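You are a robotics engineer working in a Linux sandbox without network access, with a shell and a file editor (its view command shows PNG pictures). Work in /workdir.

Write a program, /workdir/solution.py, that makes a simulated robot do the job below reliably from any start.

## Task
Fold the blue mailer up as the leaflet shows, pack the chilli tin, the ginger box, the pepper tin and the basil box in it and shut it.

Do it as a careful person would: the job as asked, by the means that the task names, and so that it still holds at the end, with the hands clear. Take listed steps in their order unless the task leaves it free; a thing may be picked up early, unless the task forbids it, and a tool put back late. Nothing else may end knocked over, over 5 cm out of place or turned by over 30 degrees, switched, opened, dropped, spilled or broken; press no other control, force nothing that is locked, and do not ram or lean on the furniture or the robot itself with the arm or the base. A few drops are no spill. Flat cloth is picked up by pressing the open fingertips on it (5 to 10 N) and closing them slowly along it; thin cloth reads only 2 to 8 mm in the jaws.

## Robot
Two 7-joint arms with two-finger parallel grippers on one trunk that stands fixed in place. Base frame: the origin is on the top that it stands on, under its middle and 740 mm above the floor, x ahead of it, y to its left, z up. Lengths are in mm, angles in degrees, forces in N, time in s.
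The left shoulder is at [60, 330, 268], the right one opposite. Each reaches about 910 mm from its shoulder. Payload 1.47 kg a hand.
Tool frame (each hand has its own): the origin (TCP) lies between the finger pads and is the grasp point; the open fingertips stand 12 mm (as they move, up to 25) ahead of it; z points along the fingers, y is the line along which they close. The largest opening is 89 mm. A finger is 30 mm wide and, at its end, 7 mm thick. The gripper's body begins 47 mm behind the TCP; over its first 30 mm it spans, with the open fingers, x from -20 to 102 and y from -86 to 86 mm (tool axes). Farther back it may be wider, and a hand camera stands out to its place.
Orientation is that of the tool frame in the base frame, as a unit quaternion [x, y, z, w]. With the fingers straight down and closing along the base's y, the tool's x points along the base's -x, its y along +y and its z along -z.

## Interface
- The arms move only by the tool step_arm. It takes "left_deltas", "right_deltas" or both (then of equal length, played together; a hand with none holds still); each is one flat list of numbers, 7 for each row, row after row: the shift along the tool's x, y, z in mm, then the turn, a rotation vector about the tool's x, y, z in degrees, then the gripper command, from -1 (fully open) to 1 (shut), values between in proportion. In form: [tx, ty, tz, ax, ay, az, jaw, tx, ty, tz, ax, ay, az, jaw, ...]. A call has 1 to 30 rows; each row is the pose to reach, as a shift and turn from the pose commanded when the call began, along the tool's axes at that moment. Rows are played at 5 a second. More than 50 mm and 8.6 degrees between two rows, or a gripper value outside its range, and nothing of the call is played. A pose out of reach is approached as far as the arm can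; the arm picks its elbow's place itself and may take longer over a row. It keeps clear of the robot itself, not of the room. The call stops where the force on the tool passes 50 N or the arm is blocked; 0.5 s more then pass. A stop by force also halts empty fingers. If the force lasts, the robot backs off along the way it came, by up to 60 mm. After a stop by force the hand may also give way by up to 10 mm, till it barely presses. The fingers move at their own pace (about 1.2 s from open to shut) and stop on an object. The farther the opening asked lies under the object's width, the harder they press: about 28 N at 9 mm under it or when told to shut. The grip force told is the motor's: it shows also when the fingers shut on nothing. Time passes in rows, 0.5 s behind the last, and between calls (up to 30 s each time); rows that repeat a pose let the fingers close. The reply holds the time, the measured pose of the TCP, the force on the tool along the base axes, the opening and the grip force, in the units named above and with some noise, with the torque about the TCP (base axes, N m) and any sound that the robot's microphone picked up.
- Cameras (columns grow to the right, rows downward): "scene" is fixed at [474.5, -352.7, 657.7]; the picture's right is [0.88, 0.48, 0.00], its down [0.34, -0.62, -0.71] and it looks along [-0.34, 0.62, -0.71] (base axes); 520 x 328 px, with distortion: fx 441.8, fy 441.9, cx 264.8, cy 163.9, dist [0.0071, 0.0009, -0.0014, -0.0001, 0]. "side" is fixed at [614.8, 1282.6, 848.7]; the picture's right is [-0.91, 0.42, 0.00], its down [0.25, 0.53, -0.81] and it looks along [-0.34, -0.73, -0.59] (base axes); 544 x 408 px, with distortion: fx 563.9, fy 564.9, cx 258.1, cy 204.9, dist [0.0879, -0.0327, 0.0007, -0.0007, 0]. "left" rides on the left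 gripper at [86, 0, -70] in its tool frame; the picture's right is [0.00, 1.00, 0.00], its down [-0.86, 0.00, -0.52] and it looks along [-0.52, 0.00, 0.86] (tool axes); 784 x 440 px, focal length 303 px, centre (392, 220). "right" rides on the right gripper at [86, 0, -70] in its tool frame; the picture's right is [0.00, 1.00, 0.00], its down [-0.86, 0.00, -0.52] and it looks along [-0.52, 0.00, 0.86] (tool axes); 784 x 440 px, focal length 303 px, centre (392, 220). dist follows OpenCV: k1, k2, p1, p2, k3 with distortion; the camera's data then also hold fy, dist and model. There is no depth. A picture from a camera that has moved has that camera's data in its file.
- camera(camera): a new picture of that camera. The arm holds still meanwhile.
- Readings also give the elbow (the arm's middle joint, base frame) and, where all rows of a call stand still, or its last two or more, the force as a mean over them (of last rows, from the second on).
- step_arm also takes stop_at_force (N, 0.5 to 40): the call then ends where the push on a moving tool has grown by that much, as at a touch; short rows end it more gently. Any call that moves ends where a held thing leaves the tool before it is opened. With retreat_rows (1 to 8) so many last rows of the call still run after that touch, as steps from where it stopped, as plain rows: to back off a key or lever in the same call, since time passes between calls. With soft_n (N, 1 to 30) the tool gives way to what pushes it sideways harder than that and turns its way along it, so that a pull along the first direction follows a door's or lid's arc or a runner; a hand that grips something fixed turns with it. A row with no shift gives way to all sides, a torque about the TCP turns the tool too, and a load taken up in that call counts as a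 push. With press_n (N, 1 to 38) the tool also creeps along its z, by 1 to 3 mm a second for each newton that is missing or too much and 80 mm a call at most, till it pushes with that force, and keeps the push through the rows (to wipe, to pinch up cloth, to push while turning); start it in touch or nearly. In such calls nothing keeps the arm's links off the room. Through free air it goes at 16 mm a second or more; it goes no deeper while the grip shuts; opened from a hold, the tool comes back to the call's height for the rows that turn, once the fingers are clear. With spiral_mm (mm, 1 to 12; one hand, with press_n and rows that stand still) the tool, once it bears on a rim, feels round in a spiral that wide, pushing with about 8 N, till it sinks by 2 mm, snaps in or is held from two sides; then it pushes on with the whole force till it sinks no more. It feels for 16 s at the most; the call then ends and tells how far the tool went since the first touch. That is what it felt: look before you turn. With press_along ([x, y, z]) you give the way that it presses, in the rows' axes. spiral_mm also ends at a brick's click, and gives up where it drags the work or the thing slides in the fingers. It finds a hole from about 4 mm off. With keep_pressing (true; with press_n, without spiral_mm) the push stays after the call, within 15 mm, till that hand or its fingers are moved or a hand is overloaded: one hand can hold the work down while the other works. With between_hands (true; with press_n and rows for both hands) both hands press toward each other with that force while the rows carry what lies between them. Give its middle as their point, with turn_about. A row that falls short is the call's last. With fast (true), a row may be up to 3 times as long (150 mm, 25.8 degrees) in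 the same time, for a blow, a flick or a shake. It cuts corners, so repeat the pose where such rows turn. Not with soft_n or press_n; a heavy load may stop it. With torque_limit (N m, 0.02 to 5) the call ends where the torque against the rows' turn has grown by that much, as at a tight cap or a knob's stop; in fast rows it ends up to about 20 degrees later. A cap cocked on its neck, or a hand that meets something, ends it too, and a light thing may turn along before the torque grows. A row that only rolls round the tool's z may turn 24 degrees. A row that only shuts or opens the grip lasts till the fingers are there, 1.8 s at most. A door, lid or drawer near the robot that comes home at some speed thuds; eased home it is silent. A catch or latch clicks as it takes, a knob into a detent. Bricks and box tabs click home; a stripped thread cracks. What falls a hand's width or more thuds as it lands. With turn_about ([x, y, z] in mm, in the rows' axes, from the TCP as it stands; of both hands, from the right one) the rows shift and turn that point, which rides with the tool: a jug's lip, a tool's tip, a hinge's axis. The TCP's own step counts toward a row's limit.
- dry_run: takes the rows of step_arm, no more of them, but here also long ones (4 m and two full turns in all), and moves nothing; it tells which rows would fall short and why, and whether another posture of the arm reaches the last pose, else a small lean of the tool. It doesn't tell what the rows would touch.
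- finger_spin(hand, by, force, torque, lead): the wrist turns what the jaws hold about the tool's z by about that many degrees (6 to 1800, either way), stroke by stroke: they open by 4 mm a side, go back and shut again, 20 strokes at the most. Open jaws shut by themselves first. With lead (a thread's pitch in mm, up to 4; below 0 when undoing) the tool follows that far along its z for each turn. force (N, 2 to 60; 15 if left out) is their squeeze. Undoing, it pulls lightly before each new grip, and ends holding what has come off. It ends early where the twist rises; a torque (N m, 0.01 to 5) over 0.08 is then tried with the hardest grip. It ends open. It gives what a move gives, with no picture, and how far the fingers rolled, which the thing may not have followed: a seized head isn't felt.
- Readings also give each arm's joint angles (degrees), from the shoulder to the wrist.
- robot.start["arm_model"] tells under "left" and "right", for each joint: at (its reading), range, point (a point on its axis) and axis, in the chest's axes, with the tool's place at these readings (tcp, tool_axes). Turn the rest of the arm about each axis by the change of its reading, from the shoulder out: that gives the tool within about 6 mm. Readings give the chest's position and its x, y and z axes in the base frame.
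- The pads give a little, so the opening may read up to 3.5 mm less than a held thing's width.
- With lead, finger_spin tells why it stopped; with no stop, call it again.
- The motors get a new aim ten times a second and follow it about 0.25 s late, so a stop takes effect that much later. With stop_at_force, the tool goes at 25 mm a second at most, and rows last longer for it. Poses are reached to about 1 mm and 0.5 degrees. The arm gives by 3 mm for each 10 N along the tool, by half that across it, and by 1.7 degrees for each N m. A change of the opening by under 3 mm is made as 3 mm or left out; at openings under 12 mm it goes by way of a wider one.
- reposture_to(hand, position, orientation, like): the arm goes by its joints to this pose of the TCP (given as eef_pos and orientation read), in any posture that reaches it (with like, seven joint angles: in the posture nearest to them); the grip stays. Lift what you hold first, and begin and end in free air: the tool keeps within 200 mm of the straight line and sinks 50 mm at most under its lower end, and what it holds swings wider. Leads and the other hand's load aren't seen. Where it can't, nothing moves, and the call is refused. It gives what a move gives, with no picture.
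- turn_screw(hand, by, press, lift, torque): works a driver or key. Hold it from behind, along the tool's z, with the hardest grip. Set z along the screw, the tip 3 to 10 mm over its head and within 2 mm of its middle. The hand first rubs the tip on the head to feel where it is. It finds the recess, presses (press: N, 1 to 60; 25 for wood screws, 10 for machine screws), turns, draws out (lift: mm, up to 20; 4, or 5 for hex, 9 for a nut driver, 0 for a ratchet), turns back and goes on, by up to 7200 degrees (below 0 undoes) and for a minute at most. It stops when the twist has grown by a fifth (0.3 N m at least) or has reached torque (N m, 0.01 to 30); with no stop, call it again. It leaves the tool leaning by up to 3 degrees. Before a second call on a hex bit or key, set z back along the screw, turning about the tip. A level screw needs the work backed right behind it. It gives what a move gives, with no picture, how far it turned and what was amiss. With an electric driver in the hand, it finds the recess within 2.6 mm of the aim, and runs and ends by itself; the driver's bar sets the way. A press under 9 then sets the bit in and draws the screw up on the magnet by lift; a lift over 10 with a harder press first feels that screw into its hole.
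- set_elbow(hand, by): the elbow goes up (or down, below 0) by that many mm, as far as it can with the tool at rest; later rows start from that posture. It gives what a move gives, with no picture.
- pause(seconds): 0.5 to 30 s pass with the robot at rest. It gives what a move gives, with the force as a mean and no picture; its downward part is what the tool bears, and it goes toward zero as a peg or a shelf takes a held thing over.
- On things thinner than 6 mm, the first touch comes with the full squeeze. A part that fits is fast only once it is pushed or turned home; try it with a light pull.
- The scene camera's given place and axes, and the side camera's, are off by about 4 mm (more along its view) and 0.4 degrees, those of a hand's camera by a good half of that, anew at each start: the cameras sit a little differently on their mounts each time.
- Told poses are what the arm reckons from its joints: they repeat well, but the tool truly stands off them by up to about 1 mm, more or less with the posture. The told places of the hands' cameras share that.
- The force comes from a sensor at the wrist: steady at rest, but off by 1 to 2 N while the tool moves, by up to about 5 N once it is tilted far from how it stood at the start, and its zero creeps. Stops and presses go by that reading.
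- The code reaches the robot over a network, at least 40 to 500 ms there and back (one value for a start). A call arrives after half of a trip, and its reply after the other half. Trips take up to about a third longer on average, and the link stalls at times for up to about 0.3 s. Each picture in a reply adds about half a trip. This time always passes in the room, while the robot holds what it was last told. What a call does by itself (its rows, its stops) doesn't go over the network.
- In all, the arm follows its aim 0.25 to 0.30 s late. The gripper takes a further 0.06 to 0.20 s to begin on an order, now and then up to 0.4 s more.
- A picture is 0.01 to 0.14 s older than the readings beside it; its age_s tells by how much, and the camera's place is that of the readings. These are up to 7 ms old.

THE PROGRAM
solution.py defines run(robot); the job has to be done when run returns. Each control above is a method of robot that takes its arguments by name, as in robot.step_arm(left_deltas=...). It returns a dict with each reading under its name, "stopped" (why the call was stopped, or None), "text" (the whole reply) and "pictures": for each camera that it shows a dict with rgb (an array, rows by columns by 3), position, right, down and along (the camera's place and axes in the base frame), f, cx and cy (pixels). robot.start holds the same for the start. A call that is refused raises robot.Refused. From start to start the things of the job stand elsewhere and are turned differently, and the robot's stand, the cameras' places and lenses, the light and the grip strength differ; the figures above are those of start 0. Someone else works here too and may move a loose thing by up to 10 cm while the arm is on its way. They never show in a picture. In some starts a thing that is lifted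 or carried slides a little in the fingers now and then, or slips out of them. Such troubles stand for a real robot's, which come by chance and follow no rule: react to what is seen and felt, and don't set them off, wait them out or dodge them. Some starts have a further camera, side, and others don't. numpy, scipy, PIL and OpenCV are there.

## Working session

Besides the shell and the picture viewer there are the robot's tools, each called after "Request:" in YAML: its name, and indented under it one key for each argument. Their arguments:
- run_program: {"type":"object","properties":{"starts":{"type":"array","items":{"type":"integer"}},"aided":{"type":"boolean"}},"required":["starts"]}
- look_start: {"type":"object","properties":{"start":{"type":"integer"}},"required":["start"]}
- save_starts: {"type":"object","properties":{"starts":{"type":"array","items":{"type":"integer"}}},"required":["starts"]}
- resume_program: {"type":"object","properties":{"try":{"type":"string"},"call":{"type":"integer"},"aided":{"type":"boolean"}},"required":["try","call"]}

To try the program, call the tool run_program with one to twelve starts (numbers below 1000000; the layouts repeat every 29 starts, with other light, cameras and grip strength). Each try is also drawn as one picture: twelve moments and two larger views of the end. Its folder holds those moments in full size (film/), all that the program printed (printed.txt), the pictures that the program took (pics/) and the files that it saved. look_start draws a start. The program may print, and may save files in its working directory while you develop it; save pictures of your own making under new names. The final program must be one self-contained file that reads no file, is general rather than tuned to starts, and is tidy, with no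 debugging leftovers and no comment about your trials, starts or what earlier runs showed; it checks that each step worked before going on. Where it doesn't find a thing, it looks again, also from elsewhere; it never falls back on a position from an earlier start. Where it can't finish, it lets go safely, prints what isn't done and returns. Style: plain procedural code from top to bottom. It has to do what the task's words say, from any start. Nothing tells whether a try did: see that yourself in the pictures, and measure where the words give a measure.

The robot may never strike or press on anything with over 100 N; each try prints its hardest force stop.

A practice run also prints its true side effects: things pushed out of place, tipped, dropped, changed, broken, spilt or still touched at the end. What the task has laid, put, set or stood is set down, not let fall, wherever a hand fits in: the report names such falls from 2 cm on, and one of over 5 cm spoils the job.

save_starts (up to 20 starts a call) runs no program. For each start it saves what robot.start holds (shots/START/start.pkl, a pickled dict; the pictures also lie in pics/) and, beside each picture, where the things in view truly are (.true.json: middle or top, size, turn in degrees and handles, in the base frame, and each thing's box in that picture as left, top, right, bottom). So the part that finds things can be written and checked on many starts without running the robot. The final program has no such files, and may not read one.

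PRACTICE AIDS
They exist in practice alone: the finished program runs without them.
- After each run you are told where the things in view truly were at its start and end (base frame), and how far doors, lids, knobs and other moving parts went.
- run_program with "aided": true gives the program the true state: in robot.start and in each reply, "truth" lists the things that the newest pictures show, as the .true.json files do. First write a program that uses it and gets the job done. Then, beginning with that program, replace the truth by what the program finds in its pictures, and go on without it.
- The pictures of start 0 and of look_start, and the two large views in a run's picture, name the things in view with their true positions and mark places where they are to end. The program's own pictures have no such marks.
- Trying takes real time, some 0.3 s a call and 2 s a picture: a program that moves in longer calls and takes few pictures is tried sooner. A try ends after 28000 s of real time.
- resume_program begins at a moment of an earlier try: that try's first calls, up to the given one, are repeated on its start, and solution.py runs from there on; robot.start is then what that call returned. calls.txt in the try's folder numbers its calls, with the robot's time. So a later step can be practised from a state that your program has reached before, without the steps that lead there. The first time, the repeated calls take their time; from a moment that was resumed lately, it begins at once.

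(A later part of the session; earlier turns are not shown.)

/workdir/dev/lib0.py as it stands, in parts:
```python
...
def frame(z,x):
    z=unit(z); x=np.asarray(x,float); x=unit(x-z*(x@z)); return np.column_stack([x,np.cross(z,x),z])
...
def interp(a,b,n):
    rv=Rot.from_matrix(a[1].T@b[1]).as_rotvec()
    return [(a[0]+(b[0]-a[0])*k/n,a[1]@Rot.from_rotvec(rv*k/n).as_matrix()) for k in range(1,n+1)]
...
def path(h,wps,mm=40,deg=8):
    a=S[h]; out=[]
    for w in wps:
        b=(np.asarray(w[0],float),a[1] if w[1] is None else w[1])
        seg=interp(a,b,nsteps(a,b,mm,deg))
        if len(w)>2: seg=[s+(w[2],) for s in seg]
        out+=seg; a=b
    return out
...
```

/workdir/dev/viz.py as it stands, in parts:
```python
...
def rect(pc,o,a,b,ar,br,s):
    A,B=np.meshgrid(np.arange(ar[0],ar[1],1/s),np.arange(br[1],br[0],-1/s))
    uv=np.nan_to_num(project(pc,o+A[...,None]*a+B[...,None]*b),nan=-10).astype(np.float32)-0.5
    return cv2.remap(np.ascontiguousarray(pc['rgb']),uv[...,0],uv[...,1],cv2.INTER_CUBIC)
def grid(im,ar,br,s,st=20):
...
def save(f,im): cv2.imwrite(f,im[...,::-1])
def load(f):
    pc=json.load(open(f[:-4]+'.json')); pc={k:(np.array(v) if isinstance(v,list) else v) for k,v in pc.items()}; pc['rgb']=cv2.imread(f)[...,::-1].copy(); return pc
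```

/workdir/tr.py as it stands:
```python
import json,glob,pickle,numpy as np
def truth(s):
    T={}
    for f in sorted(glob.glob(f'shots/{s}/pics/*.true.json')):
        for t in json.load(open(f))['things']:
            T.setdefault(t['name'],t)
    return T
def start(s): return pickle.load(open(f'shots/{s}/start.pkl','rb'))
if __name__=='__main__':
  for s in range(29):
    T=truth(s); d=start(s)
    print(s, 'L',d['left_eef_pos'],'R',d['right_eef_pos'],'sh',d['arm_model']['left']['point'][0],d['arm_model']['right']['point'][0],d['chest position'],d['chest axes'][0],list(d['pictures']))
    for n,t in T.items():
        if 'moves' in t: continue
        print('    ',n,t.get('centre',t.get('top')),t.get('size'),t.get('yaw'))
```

View /workdir/start0/pics/000_side.png

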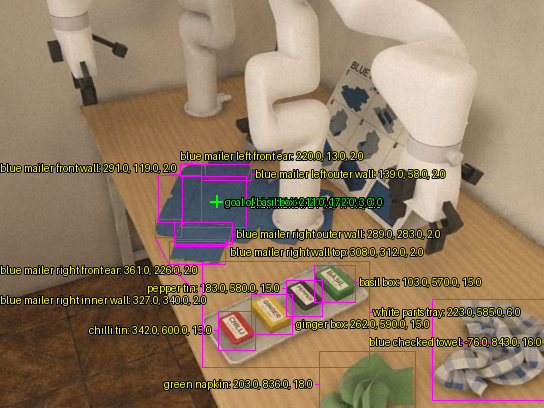

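```bash
cd /workdir && ls runs/013_start27/pics runs/003_start0/pics runs/004_start0/pics | head -60 && python -c "
import tr,json
T=tr.truth(2)
for n,t in T.items(): print(json.dumps(t))
" | cut -c1-700 | head -30
```

```text
runs/003_start0/pics:
000_left.json
000_left.png
000_right.json
000_right.png
000_scene.json
000_scene.png
000_side.json
000_side.png
002_right.json
002_right.png
005_right.json
005_right.png
007_right.json
007_right.png
011_right.json
011_right.png
013_right.json
013_right.png
014_scene.json
014_scene.png
015_side.json
015_side.png

runs/004_start0/pics:
000_left.json
000_left.png
000_right.json
000_right.png
000_scene.json
000_scene.png
000_side.json
000_side.png

runs/013_start27/pics:
000_left.json
000_left.png
000_right.json
000_right.png
000_scene.json
000_scene.png
000_side.json
000_side.png
004_right.json
004_right.png
006_right.json
006_right.png
009_right.json
009_right.png
011_right.json
011_right.png
014_right.json
014_right.png
021_right.json
021_right.png
025_right.json
025_right.png
028_right.json
028_right.png
032_right.json
{"name": "blue mailer", "centre": [296.0, 37.0, 2.0], "size": [206.0, 123.0, 3.0], "yaw": 117.0, "tilt": 0, "foot_top_z": [0.0, 3.0]}
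{"name": "chilli tin", "centre": [126.0, 580.0, 15.0], "size": [70.0, 48.0, 22.0], "yaw": -92.0, "tilt": 0, "foot_top_z": [4.0, 26.0], "box": [220, 164, 295, 211]}
{"name": "blue mailer inside", "top": [292.0, 35.0, 3.0], "size": [162.0, 96.0], "yaw": 117.0}
{"name": "ginger box", "centre": [206.0, 577.0, 15.0], "size": [75.0, 48.0, 22.0], "yaw": -92.0, "tilt": 0, "foot_top_z": [4.0, 26.0], "box": [234, 224, 306, 266]}
{"name": "pepper tin", "centre": [286.0, 575.0, 15.0], "size": [70.0, 48.0, 22.0], "yaw": -92.0, "tilt": 0, "foot_top_z": [4.0, 26.0], "box": [261, 273, 309, 310]}
{"name": "basil box", "centre": [366.0, 572.0, 15.0], "size": [75.0, 48.0, 22.0], "yaw": -92.0, "tilt": 0, "foot_top_z": [4.0, 26.0], "box": [279, 313, 317, 346]}
{"name": "blue checked towel", "centre": [-26.0, 793.0, 16.0], "corners": [[108.0, 782.0, 1.0], [63.0, 856.0, 5.0], [-173.0, 796.0, 15.0], [-64.0, 656.0, 1.0]], "top_z": 59.0, "own_corners": [[108.0, 782.0, 1.0], [63.0, 856.0, 5.0], [-166.0, 781.0, 3.0], [-64.0, 656.0, 1.0]], "lies_open": 0.3, "box": [333, 0, 552, 176]}
{"name": "blue mailer left front ear", "centre": [435.0, -35.0, 2.0], "handles": [[442.0, -57.0, 2.0]], "moves": "turns", "axis": [-0.89, -0.45, 0.0], "pivot": [425.0, -10.0, 2.0], "now": -0.0, "shut_open": [90.0, 0.0]}
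{"name": "blue mailer front wall", "centre": [378.0, 79.0, 2.0], "moves": "turns", "axis": [0.45, -0.89, 0.0], "pivot": [351.0, 64.0, 2.0], "now": 0.0, "shut_open": [90.0, 0.0], "box": [0, 294, 44, 342]}
{"name": "blue mailer left outer wall", "centre": [357.0, -84.0, 2.0], "moves": "turns", "axis": [-0.89, -0.45, 0.0], "pivot": [342.0, -55.0, 2.0], "now": 0.0, "shut_open": [90.0, 0.0]}
{"name": "green napkin", "centre": [253.0, 786.0, 18.0], "corners": [[327.0, 762.0, 6.0], [293.0, 891.0, 10.0], [157.0, 781.0, 51.0], [176.0, 704.0, 13.0]], "top_z": 60.0, "own_corners": [[283.0, 770.0, 1.0], [293.0, 891.0, 10.0], [157.0, 781.0, 51.0], [183.0, 709.0, 1.0]], "lies_open": 0.3, "box": [368, 208, 506, 315]}
{"name": "blue mailer left wall top", "centre": [373.0, -115.0, 2.0], "moves": "turns", "axis": [-0.89, -0.45, 0.0], "pivot": [371.0, -112.0, 2.0], "now": 0.0, "shut_open": [90.0, 0.0]}
{"name": "blue mailer left inner wall", "centre": [388.0, -145.0, 2.0], "handles": [[399.0, -166.0, 2.0]], "moves": "turns", "axis": [-0.89, -0.45, 0.0], "pivot": [374.0, -118.0, 2.0], "now": 0.0, "shut_open": [90.0, 0.0]}
{"name": "blue mailer right front ear", "centre": [320.0, 192.0, 2.0], "handles": [[306.0, 210.0, 2.0]], "moves": "turns", "axis": [0.89, 0.45, 0.0], "pivot": [334.0, 168.0, 2.0], "now": -0.0, "shut_open": [90.0, 0.0], "box": [4, 283, 57, 320]}
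{"name": "white parts tray", "centre": [246.0, 576.0, 6.0], "size": [130.0, 330.0, 12.0], "yaw": -92.0, "tilt": 0, "foot_top_z": [0.0, 12.0], "box": [194, 143, 335, 347]}
{"name": "blue mailer left back ear", "centre": [272.0, -118.0, 2.0], "handles": [[285.0, -136.0, 2.0]], "moves": "turns", "axis": [-0.89, -0.45, 0.0], "pivot": [257.0, -95.0, 2.0], "now": 0.0, "shut_open": [90.0, 0.0]}
```

View /workdir/runs/013_start27/pics/004_right.png

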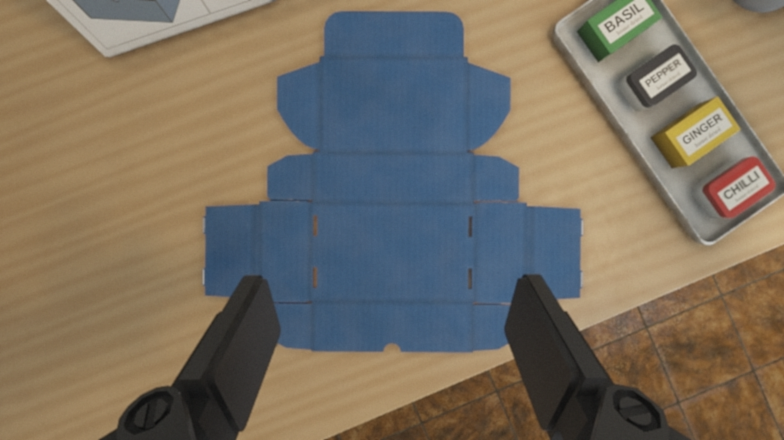

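View /workdir/runs/003_start0/pics/013_right.png

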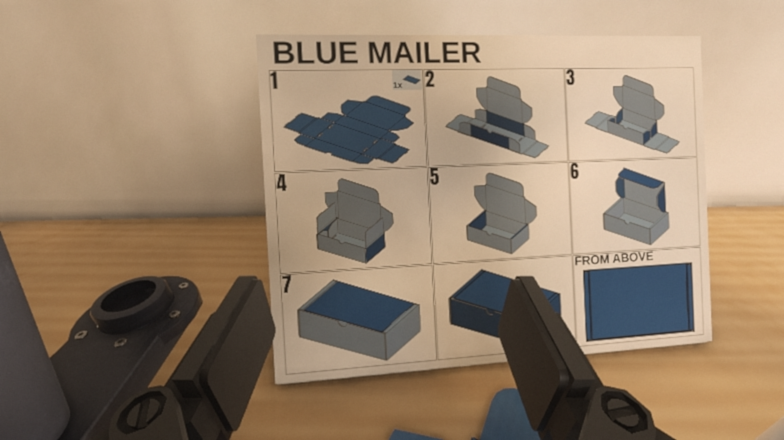

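```bash
cd /workdir && python -c "
import tr,json
T=tr.truth(27)
for n,t in T.items():
    if 'mailer' in n: print(json.dumps({k:v for k,v in t.items() if k!='box'}))
" | cut -c1-400; ls pics dev/*.png 2>/dev/null | head
```

```text
{"name": "blue mailer", "centre": [498.0, -298.0, 2.0], "size": [206.0, 123.0, 3.0], "yaw": 112.0, "tilt": 0, "foot_top_z": [0.0, 3.0]}
{"name": "blue mailer inside", "top": [494.0, -299.0, 3.0], "size": [162.0, 96.0], "yaw": 112.0}
{"name": "blue mailer left back ear", "centre": [459.0, -450.0, 2.0], "handles": [[471.0, -469.0, 2.0]], "moves": "turns", "axis": [-0.93, -0.37, 0.0], "pivot": [447.0, -425.0, 2.0], "now": 0.0, "shut_open": [90.0, 0.0]}
{"name": "blue mailer left lid wing", "centre": [368.0, -473.0, 2.0], "handles": [[364.0, -499.0, 2.0]], "moves": "turns", "axis": [-0.93, -0.37, 0.0], "pivot": [361.0, -451.0, 2.0], "now": 0.0, "shut_open": [90.0, 0.0]}
{"name": "blue mailer back wall", "centre": [411.0, -332.0, 2.0], "moves": "turns", "axis": [-0.37, 0.93, 0.0], "pivot": [440.0, -320.0, 2.0], "now": -0.0, "shut_open": [90.0, 0.0]}
{"name": "blue mailer lid", "centre": [326.0, -366.0, 2.0], "moves": "turns", "axis": [-0.37, 0.93, 0.0], "pivot": [382.0, -344.0, 2.0], "now": -0.0, "shut_open": [90.0, 0.0]}
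{"name": "blue mailer left outer wall", "centre": [547.0, -423.0, 2.0], "moves": "turns", "axis": [-0.93, -0.37, 0.0], "pivot": [536.0, -394.0, 2.0], "now": 0.0, "shut_open": [90.0, 0.0]}
{"name": "blue mailer left wall top", "centre": [560.0, -456.0, 2.0], "moves": "turns", "axis": [-0.93, -0.37, 0.0], "pivot": [559.0, -452.0, 2.0], "now": 0.0, "shut_open": [90.0, 0.0]}
{"name": "blue mailer left inner wall", "centre": [573.0, -488.0, 2.0], "handles": [[581.0, -509.0, 2.0]], "moves": "turns", "axis": [-0.93, -0.37, 0.0], "pivot": [561.0, -459.0, 2.0], "now": 0.0, "shut_open": [90.0, 0.0]}
{"name": "blue mailer tuck flap", "centre": [244.0, -398.0, 2.0], "handles": [[226.0, -405.0, 2.0]], "moves": "turns", "axis": [-0.37, 0.93, 0.0], "pivot": [271.0, -388.0, 2.0], "now": -0.0, "shut_open": [90.0, 0.0]}
{"name": "blue mailer right lid wing", "centre": [283.0, -259.0, 2.0], "handles": [[262.0, -242.0, 2.0]], "moves": "turns", "axis": [0.93, 0.37, 0.0], "pivot": [294.0, -280.0, 2.0], "now": 0.0, "shut_open": [90.0, 0.0]}
{"name": "blue mailer right back ear", "centre": [365.0, -213.0, 2.0], "handles": [[361.0, -191.0, 2.0]], "moves": "turns", "axis": [0.93, 0.37, 0.0], "pivot": [374.0, -239.0, 2.0], "now": 0.0, "shut_open": [90.0, 0.0]}
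pics:
```

```bash
cd /workdir && cat > dev/k0.py <<'E'
import sys; sys.path.insert(0,'.')
import tr,numpy as np
from scipy.spatial.transform import Rotation as Rot
np.set_printoptions(precision=2,suppress=True,linewidth=200)
for s in (0,27):
  d=tr.start(s)
  for h in('left','right'):
    m=d['arm_model'][h]
    P=np.array(m['point'],float);A=np.array(m['axis'],float);at=np.array(m['at']);t=np.array(m['tcp'],float);T=np.array(m['tool_axes'],float)
    # go to zero
    for i in range(7):
        R=Rot.from_rotvec(A[i]/np.linalg.norm(A[i])*np.radians(-at[i])).as_matrix()
        P[i+1:]=(P[i+1:]-P[i])@R.T+P[i];A[i+1:]=A[i+1:]@R.T;t=R@(t-P[i])+P[i];T=T@R.T
    print(s,h);print(np.c_[P,A,np.array(m['range'])]);print(t,T.tolist().__repr__()[:0],T.round(2).tolist())
print([k for k in d])
E
python dev/k0.py
```

```text
0 left
[[  60.    330.      0.      0.      0.     -1.   -175.    175.  ]
 [  60.    330.      0.      0.      1.      0.   -116.    118.  ]
 [  60.05  330.01  292.99   -0.      0.     -1.   -175.    175.  ]
 [ 112.55  329.99  293.07   -0.      1.     -0.     -3.    181.  ]
 [  35.08  330.05  635.53    0.     -0.     -1.   -175.    175.  ]
 [  35.08  330.05  635.53   -0.      1.     -0.    -95.    178.  ]
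 [ -40.95  330.03  732.5     0.     -0.     -1.   -175.    175.  ]]
[-41.   329.99 882.3 ]  [[-1.0, -0.0, -0.0], [0.0, -1.0, 0.0], [-0.0, 0.0, 1.0]]
0 right
[[  60.   -330.      0.      0.      0.      1.   -175.    175.  ]
 [  60.   -330.      0.     -0.      1.      0.   -116.    118.  ]
 [  60.03 -329.98  293.      0.     -0.      1.   -175.    175.  ]
 [ 112.53 -329.96  293.02   -0.      1.     -0.     -3.    181.  ]
 [  35.04 -329.95  635.48    0.      0.      1.   -175.    175.  ]
 [  35.04 -329.95  635.48    0.      1.     -0.    -95.    178.  ]
 [ -40.97 -330.    732.42    0.      0.      1.   -175.    175.  ]]
[ -40.97 -329.99  882.22]  [[-1.0, -0.0, 0.0], [0.0, -1.0, 0.0], [0.0, 0.0, 1.0]]
27 left
[[  60.    330.      0.      0.      0.     -1.   -175.    175.  ]
 [  60.    330.      0.      0.      1.      0.   -116.    118.  ]
 [  60.03  330.01  293.01   -0.      0.     -1.   -175.    175.  ]
 [ 112.5   329.96  293.08    0.      1.     -0.     -3.    181.  ]
 [  35.08  330.    635.58    0.     -0.     -1.   -175.    175.  ]
 [  35.08  330.    635.58    0.      1.     -0.    -95.    178.  ]
 [ -40.91  330.03  732.51    0.     -0.     -1.   -175.    175.  ]]
[-40.89 330.01 882.31]  [[-1.0, -0.0, -0.0], [0.0, -1.0, 0.0], [-0.0, 0.0, 1.0]]
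27 right
[[  60.   -330.      0.      0.      0.      1.   -175.    175.  ]
 [  60.   -330.      0.     -0.      1.      0.   -116.    118.  ]
 [  60.08 -329.99  293.      0.      0.      1.   -175.    175.  ]
 [ 112.55 -329.99  293.04   -0.      1.      0.     -3.    181.  ]
 [  35.05 -329.98  635.55    0.     -0.      1.   -175.    175.  ]
 [  35.05 -329.98  635.55   -0.      1.      0.    -95.    178.  ]
 [ -40.91 -330.02  732.56   -0.     -0.      1.   -175.    175.  ]]
[ -40.84 -330.03  882.36]  [[-1.0, -0.0, -0.0], [0.0, -1.0, -0.0], [-0.0, -0.0, 1.0]]
['stopped', 'text', 'time_s', 'left_eef_pos', 'left_orientation', 'left_contact_force', 'left_torque', 'left_opening', 'left_grip_force', 'left_joint angles', 'left_elbow', 'right_eef_pos', 'right_orientation', 'right_contact_force', 'right_torque', 'right_opening', 'right_grip_force', 'right_joint angles', 'right_elbow', 'chest position', 'chest axes', 'pictures', 'arm_model']
```

```bash
cd /workdir && cat > dev/g.py <<'E'
import sys; sys.path.insert(0,'dev')
from viz import *
P=pickle.load(open('runs/013_start27/P.pkl','rb'))
ims=[]
for k in range(4):
    p,R=P['pose%d'%k]; pc=P['hand%d'%k]
    a=R[:,0] if k<3 else R[:,1]
    a=R[:,1] if abs(R[0,1])>.5 else R[:,0]
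    ar,br=(-100,120),(-40,200)
    ims.append(grid(rect(pc,p,a,-R[:,2],ar,br,2),ar,br,2))
save('/tmp/g.png',np.vstack([np.hstack(ims[:2]),np.hstack(ims[2:])]))
E
python dev/g.py
```

```text
(no output)
```

View /tmp/g.png

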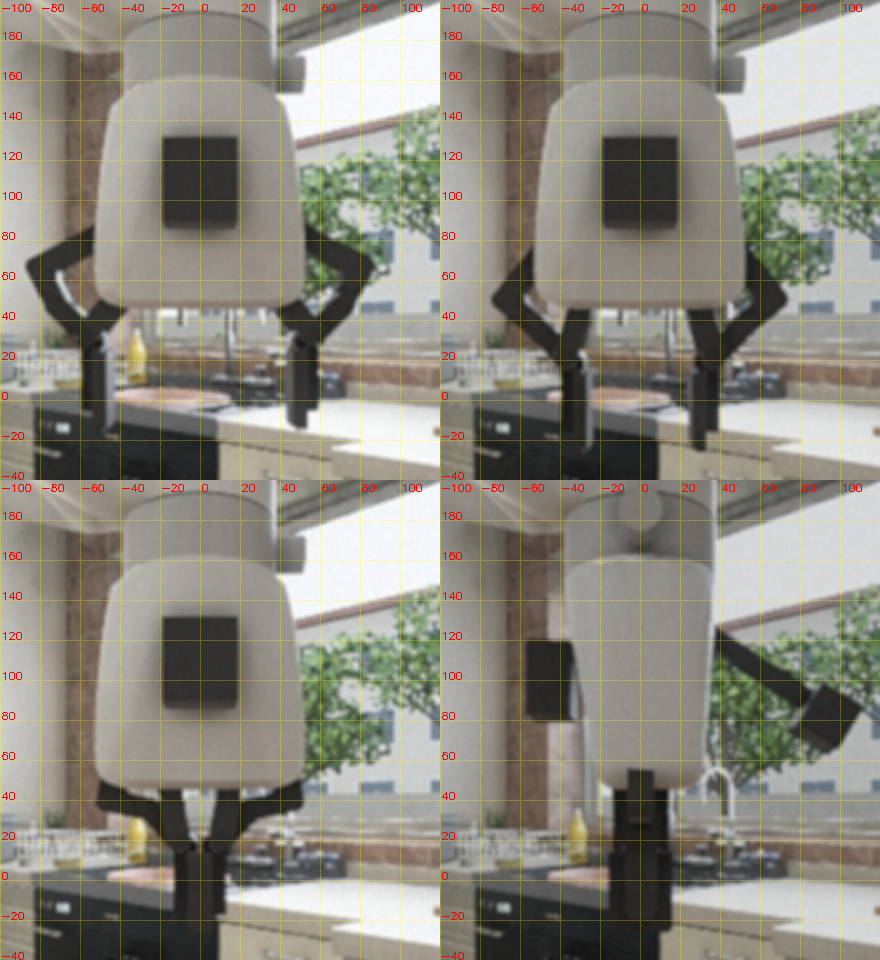

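```bash
cd /workdir && cat > dev/k1.py <<'E'
import sys,os; sys.path.insert(0,'.')
import tr,numpy as np,collections
A=collections.defaultdict(list);H=collections.defaultdict(list)
for s in range(29):
    T=tr.truth(s); m=T['blue mailer']; c=np.array(m['centre']); a=np.radians(m['yaw']); R=np.array([[np.cos(a),np.sin(a),0],[-np.sin(a),np.cos(a),0],[0,0,1]])
    for n,t in T.items():
        if 'pivot' in t:
            A[n].append(R@(t['pivot']-c))
            if 'handles' in t: H[n].append(R@(t['handles'][0]-c))
for n in sorted(A): print(n,len(A[n]),np.mean(A[n],0).round(1),np.mean(H[n],0).round(1) if H[n] else '')
E
python dev/k1.py; cat runs/012_start2/printed.txt | head; ls runs/012_start2
```

```text
blue mailer back wall 11 [ 0.2 61.3  0. ] 
blue mailer front wall 26 [ -0.1 -61.5   0. ] 
blue mailer left back ear 17 [-99.6  93.9   0. ] [-149.2   88.     0. ]
blue mailer left front ear 25 [-99.9 -93.7   0. ] [-149.5  -87.7    0. ]
blue mailer left inner wall 20 [-1.73e+02  1.00e-01  0.00e+00] [-227.4    0.3    0. ]
blue mailer left lid wing 2 [-90.7 183.5   0. ] [-136.1  199.3    0. ]
blue mailer left outer wall 25 [-1.032e+02  1.000e-01  0.000e+00] 
blue mailer left wall top 21 [-166.3    0.2    0. ] 
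blue mailer lid 3 [  0.4 124.4   0. ] 
blue mailer right back ear 5 [100.4  93.2   0. ] [149.8  87.1   0. ]
blue mailer right front ear 21 [ 99.9 -94.    0. ] [149.2 -88.    0. ]
blue mailer right inner wall 9 [173.1   0.    0. ] [227.3   0.3   0. ]
blue mailer right lid wing 4 [ 92.5 182.5   0. ] [138.6 197.6   0. ]
blue mailer right outer wall 13 [ 1.032e+02 -1.000e-01  0.000e+00] 
blue mailer right wall top 9 [166.4   0.3   0. ] 
blue mailer tuck flap 3 [  1. 244.   0.] [  1.3 292.    0. ]
calls.txt
film
film.png
log.txt
pics
printed.txt
solution.py
```

```bash
cd /workdir && cat > dev/core.py <<'E'
"""Fold the blue mailer, pack the four spices in it and shut it."""
import cv2
import numpy as np
from scipy.spatial.transform import Rotation

HANDS = ('left', 'right')
OTHER = {'left': 'right', 'right': 'left'}
UP = np.array([0.0, 0.0, 1.0])
OPEN = 88.8
S = {}


class Failed(Exception):
    """A step that could not be done."""


# ---------------------------------------------------------------- geometry

def unit(v):
    v = np.asarray(v, float)
    return v / np.maximum(np.linalg.norm(v, axis=-1, keepdims=True), 1e-9)


def sin(degrees):
    return np.sin(np.radians(degrees))


def cos(degrees):
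    return np.cos(np.radians(degrees))


def heading(v):
    return np.degrees(np.arctan2(v[..., 1], v[..., 0]))


def wrap(degrees):
    return (degrees + 180) % 360 - 180


def turn(axis, degrees):
    return cv2.Rodrigues(unit(axis) * np.radians(degrees))[0]


def steps(first, last, most):
    return np.linspace(first, last, int(np.ceil(abs(last - first) / most)) + 1)


def to_world(place, points):
    """Points in the mailer's frame, given its place (x, y, yaw), in the base frame."""
    return np.asarray(points, float) @ turn(UP, place[2]).T + [place[0], place[1], 0]


def to_mailer(place, points):
    return (np.asarray(points, float) - [place[0], place[1], 0]) @ turn(UP, place[2])


def placed(place, pose):
    return to_world(place, pose[0]), turn(UP, place[2]) @ pose[1], pose[2]


def tip_length(jaw):
    """How far the fingertips stand ahead of the TCP."""
    return np.interp(jaw, [0, 10, 20, 35, 50, 65, 78, OPEN], [25.0, 25.8, 26.2, 25.3, 23.8, 21.1, 16.9, 13.1])


def fingers(tip, camera, jaw=0.0, lean=(0, 0)):
    """The pose (TCP, axes, opening) with the fingertips at tip, pointing down.

    camera is the heading of the hand's camera; lean tilts the wrist by that many degrees along x and y.
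    """
    axes = turn([-lean[1], lean[0], 0], np.hypot(*lean)) @ turn(UP, camera) @ np.diag([1.0, -1.0, -1.0])
    return np.asarray(tip, float) - tip_length(jaw) * axes[:, 2], axes, jaw


def touching(point, toward, camera, lean=(0, 0)):
    """The pose whose shut fingers reach point with the narrow side that faces toward."""
    tcp, axes, jaw = fingers(point, camera, 0.0, lean)
    return tcp - 15 * np.sign(axes[:, 0] @ toward) * axes[:, 0], axes, jaw


def shifted(pose, by, jaw=None):
    return pose[0] + by, pose[1], pose[2] if jaw is None else jaw


def at_height(pose, z):
    return shifted(pose, UP * (z - pose[0][2]))


# ---------------------------------------------------------------- the blank
# The mailer's frame: origin in the middle of its floor, u to its right, v toward the lid.
# Each panel: its parent, a point of its crease, the way it extends, and its outline when flat.

PANELS = {
    'floor': (None, (0, 0), (0, 1), [(-103.2, -61.5), (103.2, -61.5), (103.2, 61.5), (-103.2, 61.5)]),
    'front': ('floor', (0, -61.5), (0, -1), [(-100, -61.5), (-100, -124), (-10.5, -124), (-7.4, -116.6), (0, -113.5),
                                             (7.4, -116.6), (10.5, -124), (100, -124), (100, -61.5)]),
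    'back': ('floor', (0, 61.5), (0, 1), [(100, 61.5), (100, 124.4), (-100, 124.4), (-100, 61.5)]),
    'lid': ('back', (0, 124.4), (0, 1), [(92, 124.4), (92, 244), (-92, 244), (-92, 124.4)]),
    'flap': ('lid', (0, 244), (0, 1), [(87, 244), (87, 282), (81, 295), (68, 300.5), (-68, 300.5), (-81, 295),
                                       (-87, 282), (-87, 244)]),
}
SIDES = {1: 'right', -1: 'left'}
EAR = [(100, 65), (153, 65), (156.5, 68), (156.5, 106.5), (132, 120), (100, 122)]
WING = [(92, 128), (100, 128), (110, 134), (124, 147), (136, 163), (145.5, 177), (145.5, 218), (92, 237)]
for _s, _side in SIDES.items():
    for _name, _parent, _outline in (
            ('front ear', 'front', [(u, -v) for u, v in EAR[::-1]]),
            ('back ear', 'back', EAR),
            ('wing', 'lid', WING),
            ('outer', 'floor', [(103.2, -62.5), (166.4, -62.5), (166.4, 62.5), (103.2, 62.5)]),
            ('top', _side + ' outer', [(166.4, -59), (173.1, -59), (173.1, 59), (166.4, 59)]),
            ('inner', _side + ' top', [(173.1, -58.5), (234, -55.5), (234, 55.5), (173.1, 58.5)])):
        PANELS[_side + ' ' + _name] = (_parent, (_s * _outline[0][0], 0), (_s, 0), [(_s * u, v) for u, v in _outline][::_s])


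def panel_frames(angles):
    """For each panel the turn and shift that carry its flat points to their folded places."""
    frames = {None: (np.eye(3), np.zeros(3))}
    for name, (parent, crease, way, _) in PANELS.items():
        fold = turn([way[1], -way[0], 0], angles.get(name, 0.0))
        pivot = np.array([crease[0], crease[1], 1.5])
        axes, shift = frames[parent]
        frames[name] = axes @ fold, shift + axes @ (pivot - fold @ pivot)
    return frames


def on_panel(angles, name, u, v, z=1.5):
    axes, shift = panel_frames(angles)[name]
    return axes @ [u, v, z] + shift


# ---------------------------------------------------------------- the arms

UPPER_ARM, FOREARM, FOREARM_KINK, WRIST_BEHIND, WRIST_ASIDE = 297.7, 351.2, 12.75, 246.7, 76.0
# Balls (x, y, z, radius) that cover the hand, in its tool frame, and the stand's pole, in the base frame.
HAND_BALLS = np.array([[0, 7, 8, 17], [0, -7, 8, 17], [0, 30, -42, 23], [0, -30, -42, 23], [2, 21, -72, 34],
                       [2, -21, -72, 34], [0, 15, -115, 39], [0, -15, -115, 39], [-38, 0, -100, 26], [94, 0, -80, 25],
                       [60, 0, -108, 18], [0, 0, -165, 50], [0, 0, -215, 48], [0, 0, -255, 50]], float)
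POLE_BALLS = np.array([[0, 0, 20, 55], [35, 0, 90, 45], [-30, 0, 100, 55], [-90, 0, 90, 45], [-40, 0, 190, 40],
                       [-55, 0, 260, 40], [-70, 0, 330, 40], [-85, 0, 400, 40], [-100, 0, 470, 40], [-115, 0, 540, 40]], float)


def posture(hand, tcp, axes):
    """Elbow, wrist, joint angles and spare reach for tool poses (arrays), with the elbow straight up."""
    shoulder, z = S['shoulder'][hand], axes[..., 2]
    aside = unit((shoulder - tcp + WRIST_BEHIND * z) * [1, 1, 0])
    for _ in range(8):
        wrist = tcp - WRIST_BEHIND * z + WRIST_ASIDE * aside
        line = wrist - shoulder
        span, out = np.linalg.norm(line, axis=-1), unit(line * [1, 1, 0])
        d = np.clip(span, 60, UPPER_ARM + FOREARM - 0.1)
        slope = np.degrees(np.arcsin(line[..., 2] / span))
        rise = slope + np.degrees(np.arccos((d * d + UPPER_ARM ** 2 - FOREARM ** 2) / (2 * d * UPPER_ARM)))
        dip = slope - np.degrees(np.arccos((d * d + FOREARM ** 2 - UPPER_ARM ** 2) / (2 * d * FOREARM))) - FOREARM_KINK
        forearm = out * cos(dip)[..., None] + UP * sin(dip)[..., None]
        along = np.sum(forearm * z, -1)
        aside = unit(0.4 * aside + unit(z * along[..., None] - forearm))
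    elbow = shoulder + UPPER_ARM * (out * cos(rise)[..., None] + UP * sin(rise)[..., None])
    plane, pitch_axis = np.cross(UP, out), np.cross(z, aside)
    twist = np.degrees(np.arctan2(np.sum(np.cross(plane, pitch_axis) * forearm, -1), np.sum(plane * pitch_axis, -1)))
    roll = np.degrees(np.arctan2(np.sum(aside * axes[..., 1], -1), -np.sum(aside * axes[..., 0], -1)))
    way = -1 if hand == 'left' else 1
    joints = np.stack([way * heading(out), 79.85 - rise, 0 * rise, 10.15 + rise - dip, way * twist,
                       np.degrees(np.arccos(np.clip(along, -1, 1))), way * roll], -1)
    return elbow, wrist, joints, UPPER_ARM + FOREARM - span


def gap(balls, others):
    """The least distance between two sets of balls."""
    a, b = balls[..., :, None, :], others[..., None, :, :]
    return (np.sqrt(sum((a[..., k] - b[..., k]) ** 2 for k in range(3))) - a[..., 3] - b[..., 3]).min((-1, -2))


def arm_room(hand, poses):
    """For poses in the base frame: balls that cover hand and forearm, and the room (mm) that the arm has left."""
    tcp, axes, jaw = (np.array([pose[k] for pose in poses], float) for k in range(3))
    elbow, wrist, joints, reach = posture(hand, tcp, axes)
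    local = np.repeat(HAND_BALLS[None], len(poses), 0)
    local[:, :4, 1] += jaw[:, None] * [0.5, -0.5, 0.4, -0.4]
    local[..., :3] = np.einsum('nij,nbj->nbi', axes, local[..., :3]) + tcp[:, None]
    forearm = wrist[:, None] + (elbow - wrist)[:, None] * np.array([0, 0.22, 0.45, 0.7, 1.0])[:, None]
    balls = np.concatenate([local, np.dstack([forearm, np.full(forearm.shape[:2], 68.0)])], 1).astype(np.float32)
    room = np.min([reach - 15, 2 * (joints[:, 5] - 10), 2 * (150 - joints[:, 5]), 3 * (168 - joints[:, 3]),
                   160 - abs(joints[:, 6]), 160 - abs(joints[:, 0]), 135 - abs(joints[:, 4]),
                   gap(balls[:, :-3], S['columns']), gap(balls, S['obstacles'])], 0)
    return balls, room


# ---------------------------------------------------------------- moving

def begin(robot):
    S.clear()
    S.update(robot=robot, reply=robot.start, aim={}, shoulder={}, obstacles=POLE_BALLS)
    for hand in HANDS:
        S['shoulder'][hand] = np.add(robot.start['chest position'], robot.start['arm_model'][hand]['point'][0])
        S['aim'][hand] = measured(hand)
    S['columns'] = np.array([[p[0], p[1], z, r] for p in S['shoulder'].values()
                             for z, r in ((20, 70), (80, 66), (140, 70), (230, 105), (300, 105), (400, 95))])


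def measured(hand):
    reply = S['reply']
    return (np.array(reply[hand + '_eef_pos'], float), Rotation.from_quat(reply[hand + '_orientation']).as_matrix(),
            reply[hand + '_opening'])


def force(hand):
    return np.array(S['reply'][hand + '_contact_force'], float)


def resync(hand):
    S['aim'][hand] = measured(hand)[:2] + S['aim'][hand][2:]


def between(a, b, mm, degrees):
    """Poses from a (left out) to b in even steps."""
    spin = Rotation.from_matrix(a[1].T @ b[1]).as_rotvec()
    count = max(1, int(np.ceil(max(np.linalg.norm(b[0] - a[0]) / mm, np.degrees(np.linalg.norm(spin)) / degrees))))
    return [(a[0] + (b[0] - a[0]) * k / count, a[1] @ cv2.Rodrigues(spin * k / count)[0], b[2]) for k in range(1, count + 1)]


def move(hand, poses, mm=45, degrees=8, **options):
    """Move a hand through poses of the base frame. Returns why it was stopped, or None."""
    path = []
    for pose in poses:
        path += between(path[-1] if path else S['aim'][hand], pose, mm, degrees)
    for first in range(0, len(path), 30):
        tcp, axes, _ = S['aim'][hand]
        rows = [np.r_[axes.T @ (p - tcp), np.degrees(Rotation.from_matrix(axes.T @ r).as_rotvec()),
                      np.clip(1 - 2 * jaw / OPEN, -1, 1)] for p, r, jaw in path[first:first + 30]]
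        S['reply'] = S['robot'].step_arm(**{hand + '_deltas': np.ravel(rows).tolist()}, **options)
        S['aim'][hand] = path[first + len(rows) - 1]
        if S['reply']['stopped'] or 'press_n' in options:
            resync(hand)
        if S['reply']['stopped']:
            return S['reply']['stopped']
    return None


def move_free(hand, pose, mm=45):
    """Go straight to a pose, going on where a call ends because the fingers left the card."""
    for _ in range(3):
        stopped = move(hand, [pose], mm)
        if not stopped or 'held thing' not in stopped:
            break
    return stopped


def polar(hand, pose):
    """A pose as radius, bearing and height about the shoulder, lean, and roll from straight outward."""
    line, axes = pose[0] - S['shoulder'][hand], pose[1]
    lean = unit(np.cross(-UP, axes[:, 2])) * np.arccos(np.clip(-axes[2, 2], -1, 1))
    roll = wrap(heading(cv2.Rodrigues(-lean)[0] @ axes[:, 0]) - heading(line))
    return np.array([np.hypot(line[0], line[1]), heading(line), line[2], lean[0], lean[1], roll])


def from_polar(hand, q, jaw):
    axes = cv2.Rodrigues(np.array([q[3], q[4], 0]))[0] @ turn(UP, q[1] + q[5]) @ np.diag([1.0, -1.0, -1.0])
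    return S['shoulder'][hand] + turn(UP, q[1]) @ [q[0], 0, q[2]], axes, jaw


def arc(hand, start, end):
    """Poses round the shoulder from start to end, which keep the wrist within its roll range."""
    a, b = polar(hand, start), polar(hand, end)
    for count in range(1, 200):
        poses = [from_polar(hand, a + (b - a) * k / count, end[2]) for k in range(count + 1)]
        if all(len(between(p, q, 45, 8)) == 1 for p, q in (poses[:2], poses[-2:])):
            break
    return poses[1:]
E
cat > dev/k2.py <<'E'
import sys; sys.path.insert(0,'.'); sys.path.insert(0,'dev')
import tr,types
from core import *
np.set_printoptions(precision=1,suppress=True,linewidth=200)
for s in (0,2,11,27,28,40):
    begin(types.SimpleNamespace(start=tr.start(s)))
    for h in HANDS:
        p=measured(h); e,w,j,r=posture(h,p[0][None],p[1][None]); print(s,h,p[0],j[0],S['reply'][h+'_joint angles'],e[0],S['reply'][h+'_elbow'],arm_room(h,[p])[1])
E
python dev/k2.py
```

```text
0 left [ 68.9 729.9 265.1] [-88.7 -14.4   0.  125.8   0.   68.8  91.3] [-86.9, -14.5, -1.7, 125.9, -0.4, 68.8, 91.6] [ 59.4 307.8 564.9] [56.9, 308.0, 565.0] [68.7]
0 right [461.9  26.6 290.8] [  41.6   11.6    0.    92.3   -0.    76.1 -138.4] [33.3, 11.7, 9.3, 92.3, -1.9, 76.1, -137.1] [ 142.4 -256.9  544.5] [147.1, -262.0, 544.0] [21.6]
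2 left [ 67.8 730.4 253.8] [-88.9 -14.2   0.  127.5  -0.   66.7  91.2] [-87.4, -14.2, -1.3, 127.5, -0.4, 66.7, 91.5] [ 59.7 309.2 564.9] [58.0, 309.2, 564.8] [68.8]
2 right [461.   38.6 257.1] [  42.6   13.5    0.    95.3    0.    71.2 -137.4] [36.6, 13.6, 6.8, 95.2, -1.7, 71.3, -136.2] [ 147.9 -249.2  540.6] [151.9, -254.0, 541.2] [22.6]
11 left [385.6 -70.5 340. ] [  50.9    7.5    0.    89.7   -0.    82.7 -129. ] [47.1, 7.5, 4.2, 89.5, -0.6, 82.9, -128.6] [116.7 260.1 552. ] [119.0, 261.1, 552.1] [31.]
11 right [ 325.6 -452.1  247.8] [-24.8 -36.5   0.  145.9   0.1  70.7 155.3] [-56.9, -41.1, 25.8, 145.2, 17.4, 73.8, 138.2] [ -60.2 -274.6  534.9] [-7.0, -186.2, 520.0] [4.7]
27 left [462.6 -20.5 338. ] [  41.    11.3    0.    85.     0.1   83.6 -138.9] [33.7, 11.4, 8.5, 84.9, -1.6, 83.8, -137.7] [141.8 258.8 545.1] [146.0, 263.0, 545.0] [21.1]
27 right [ 420.4 -412.9  277.1] [-13.  -20.8   0.  129.6  -0.   71.2 167. ] [-62.2, -29.0, 40.7, 128.9, 19.1, 74.7, 149.6] [   6.  -317.5  560.5] [40.0, -218.9, 544.0] [-7.]
28 left [457.8 -66.3 260.6] [  44.9   16.9    0.    90.1   -0.    73.  -135.1] [33.2, 17.4, 13.9, 90.0, -4.3, 73.2, -132.2] [155.9 234.6 533. ] [166.9, 244.9, 532.2] [24.9]
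28 right [  69.2 -729.8  342.4] [-88.8 -15.1   0.  113.8   0.1  81.4  91. ] [-87.6, -15.2, -1.0, 113.8, -0.2, 81.4, 91.3] [  59.5 -304.1  564.4] [58.1, -304.1, 565.0] [69.]
40 left [459.6 -51.2 232.7] [  43.7   15.7    0.    96.3   -0.    68.  -136.5] [43.9, 15.7, -0.3, 96.3, 0.1, 68.0, -136.5] [153.8 240.5 535.9] [154.1, 240.0, 536.0] [23.5]
40 right [ 186.1 -709.8  334.9] [-71.7 -15.2   0.  115.1   0.   80.2 108.5] [-68.0, -15.3, -3.2, 115.2, -0.8, 80.1, 109.2] [  51.8 -305.2  564.5] [46.9, -305.9, 564.9] [51.5]
```

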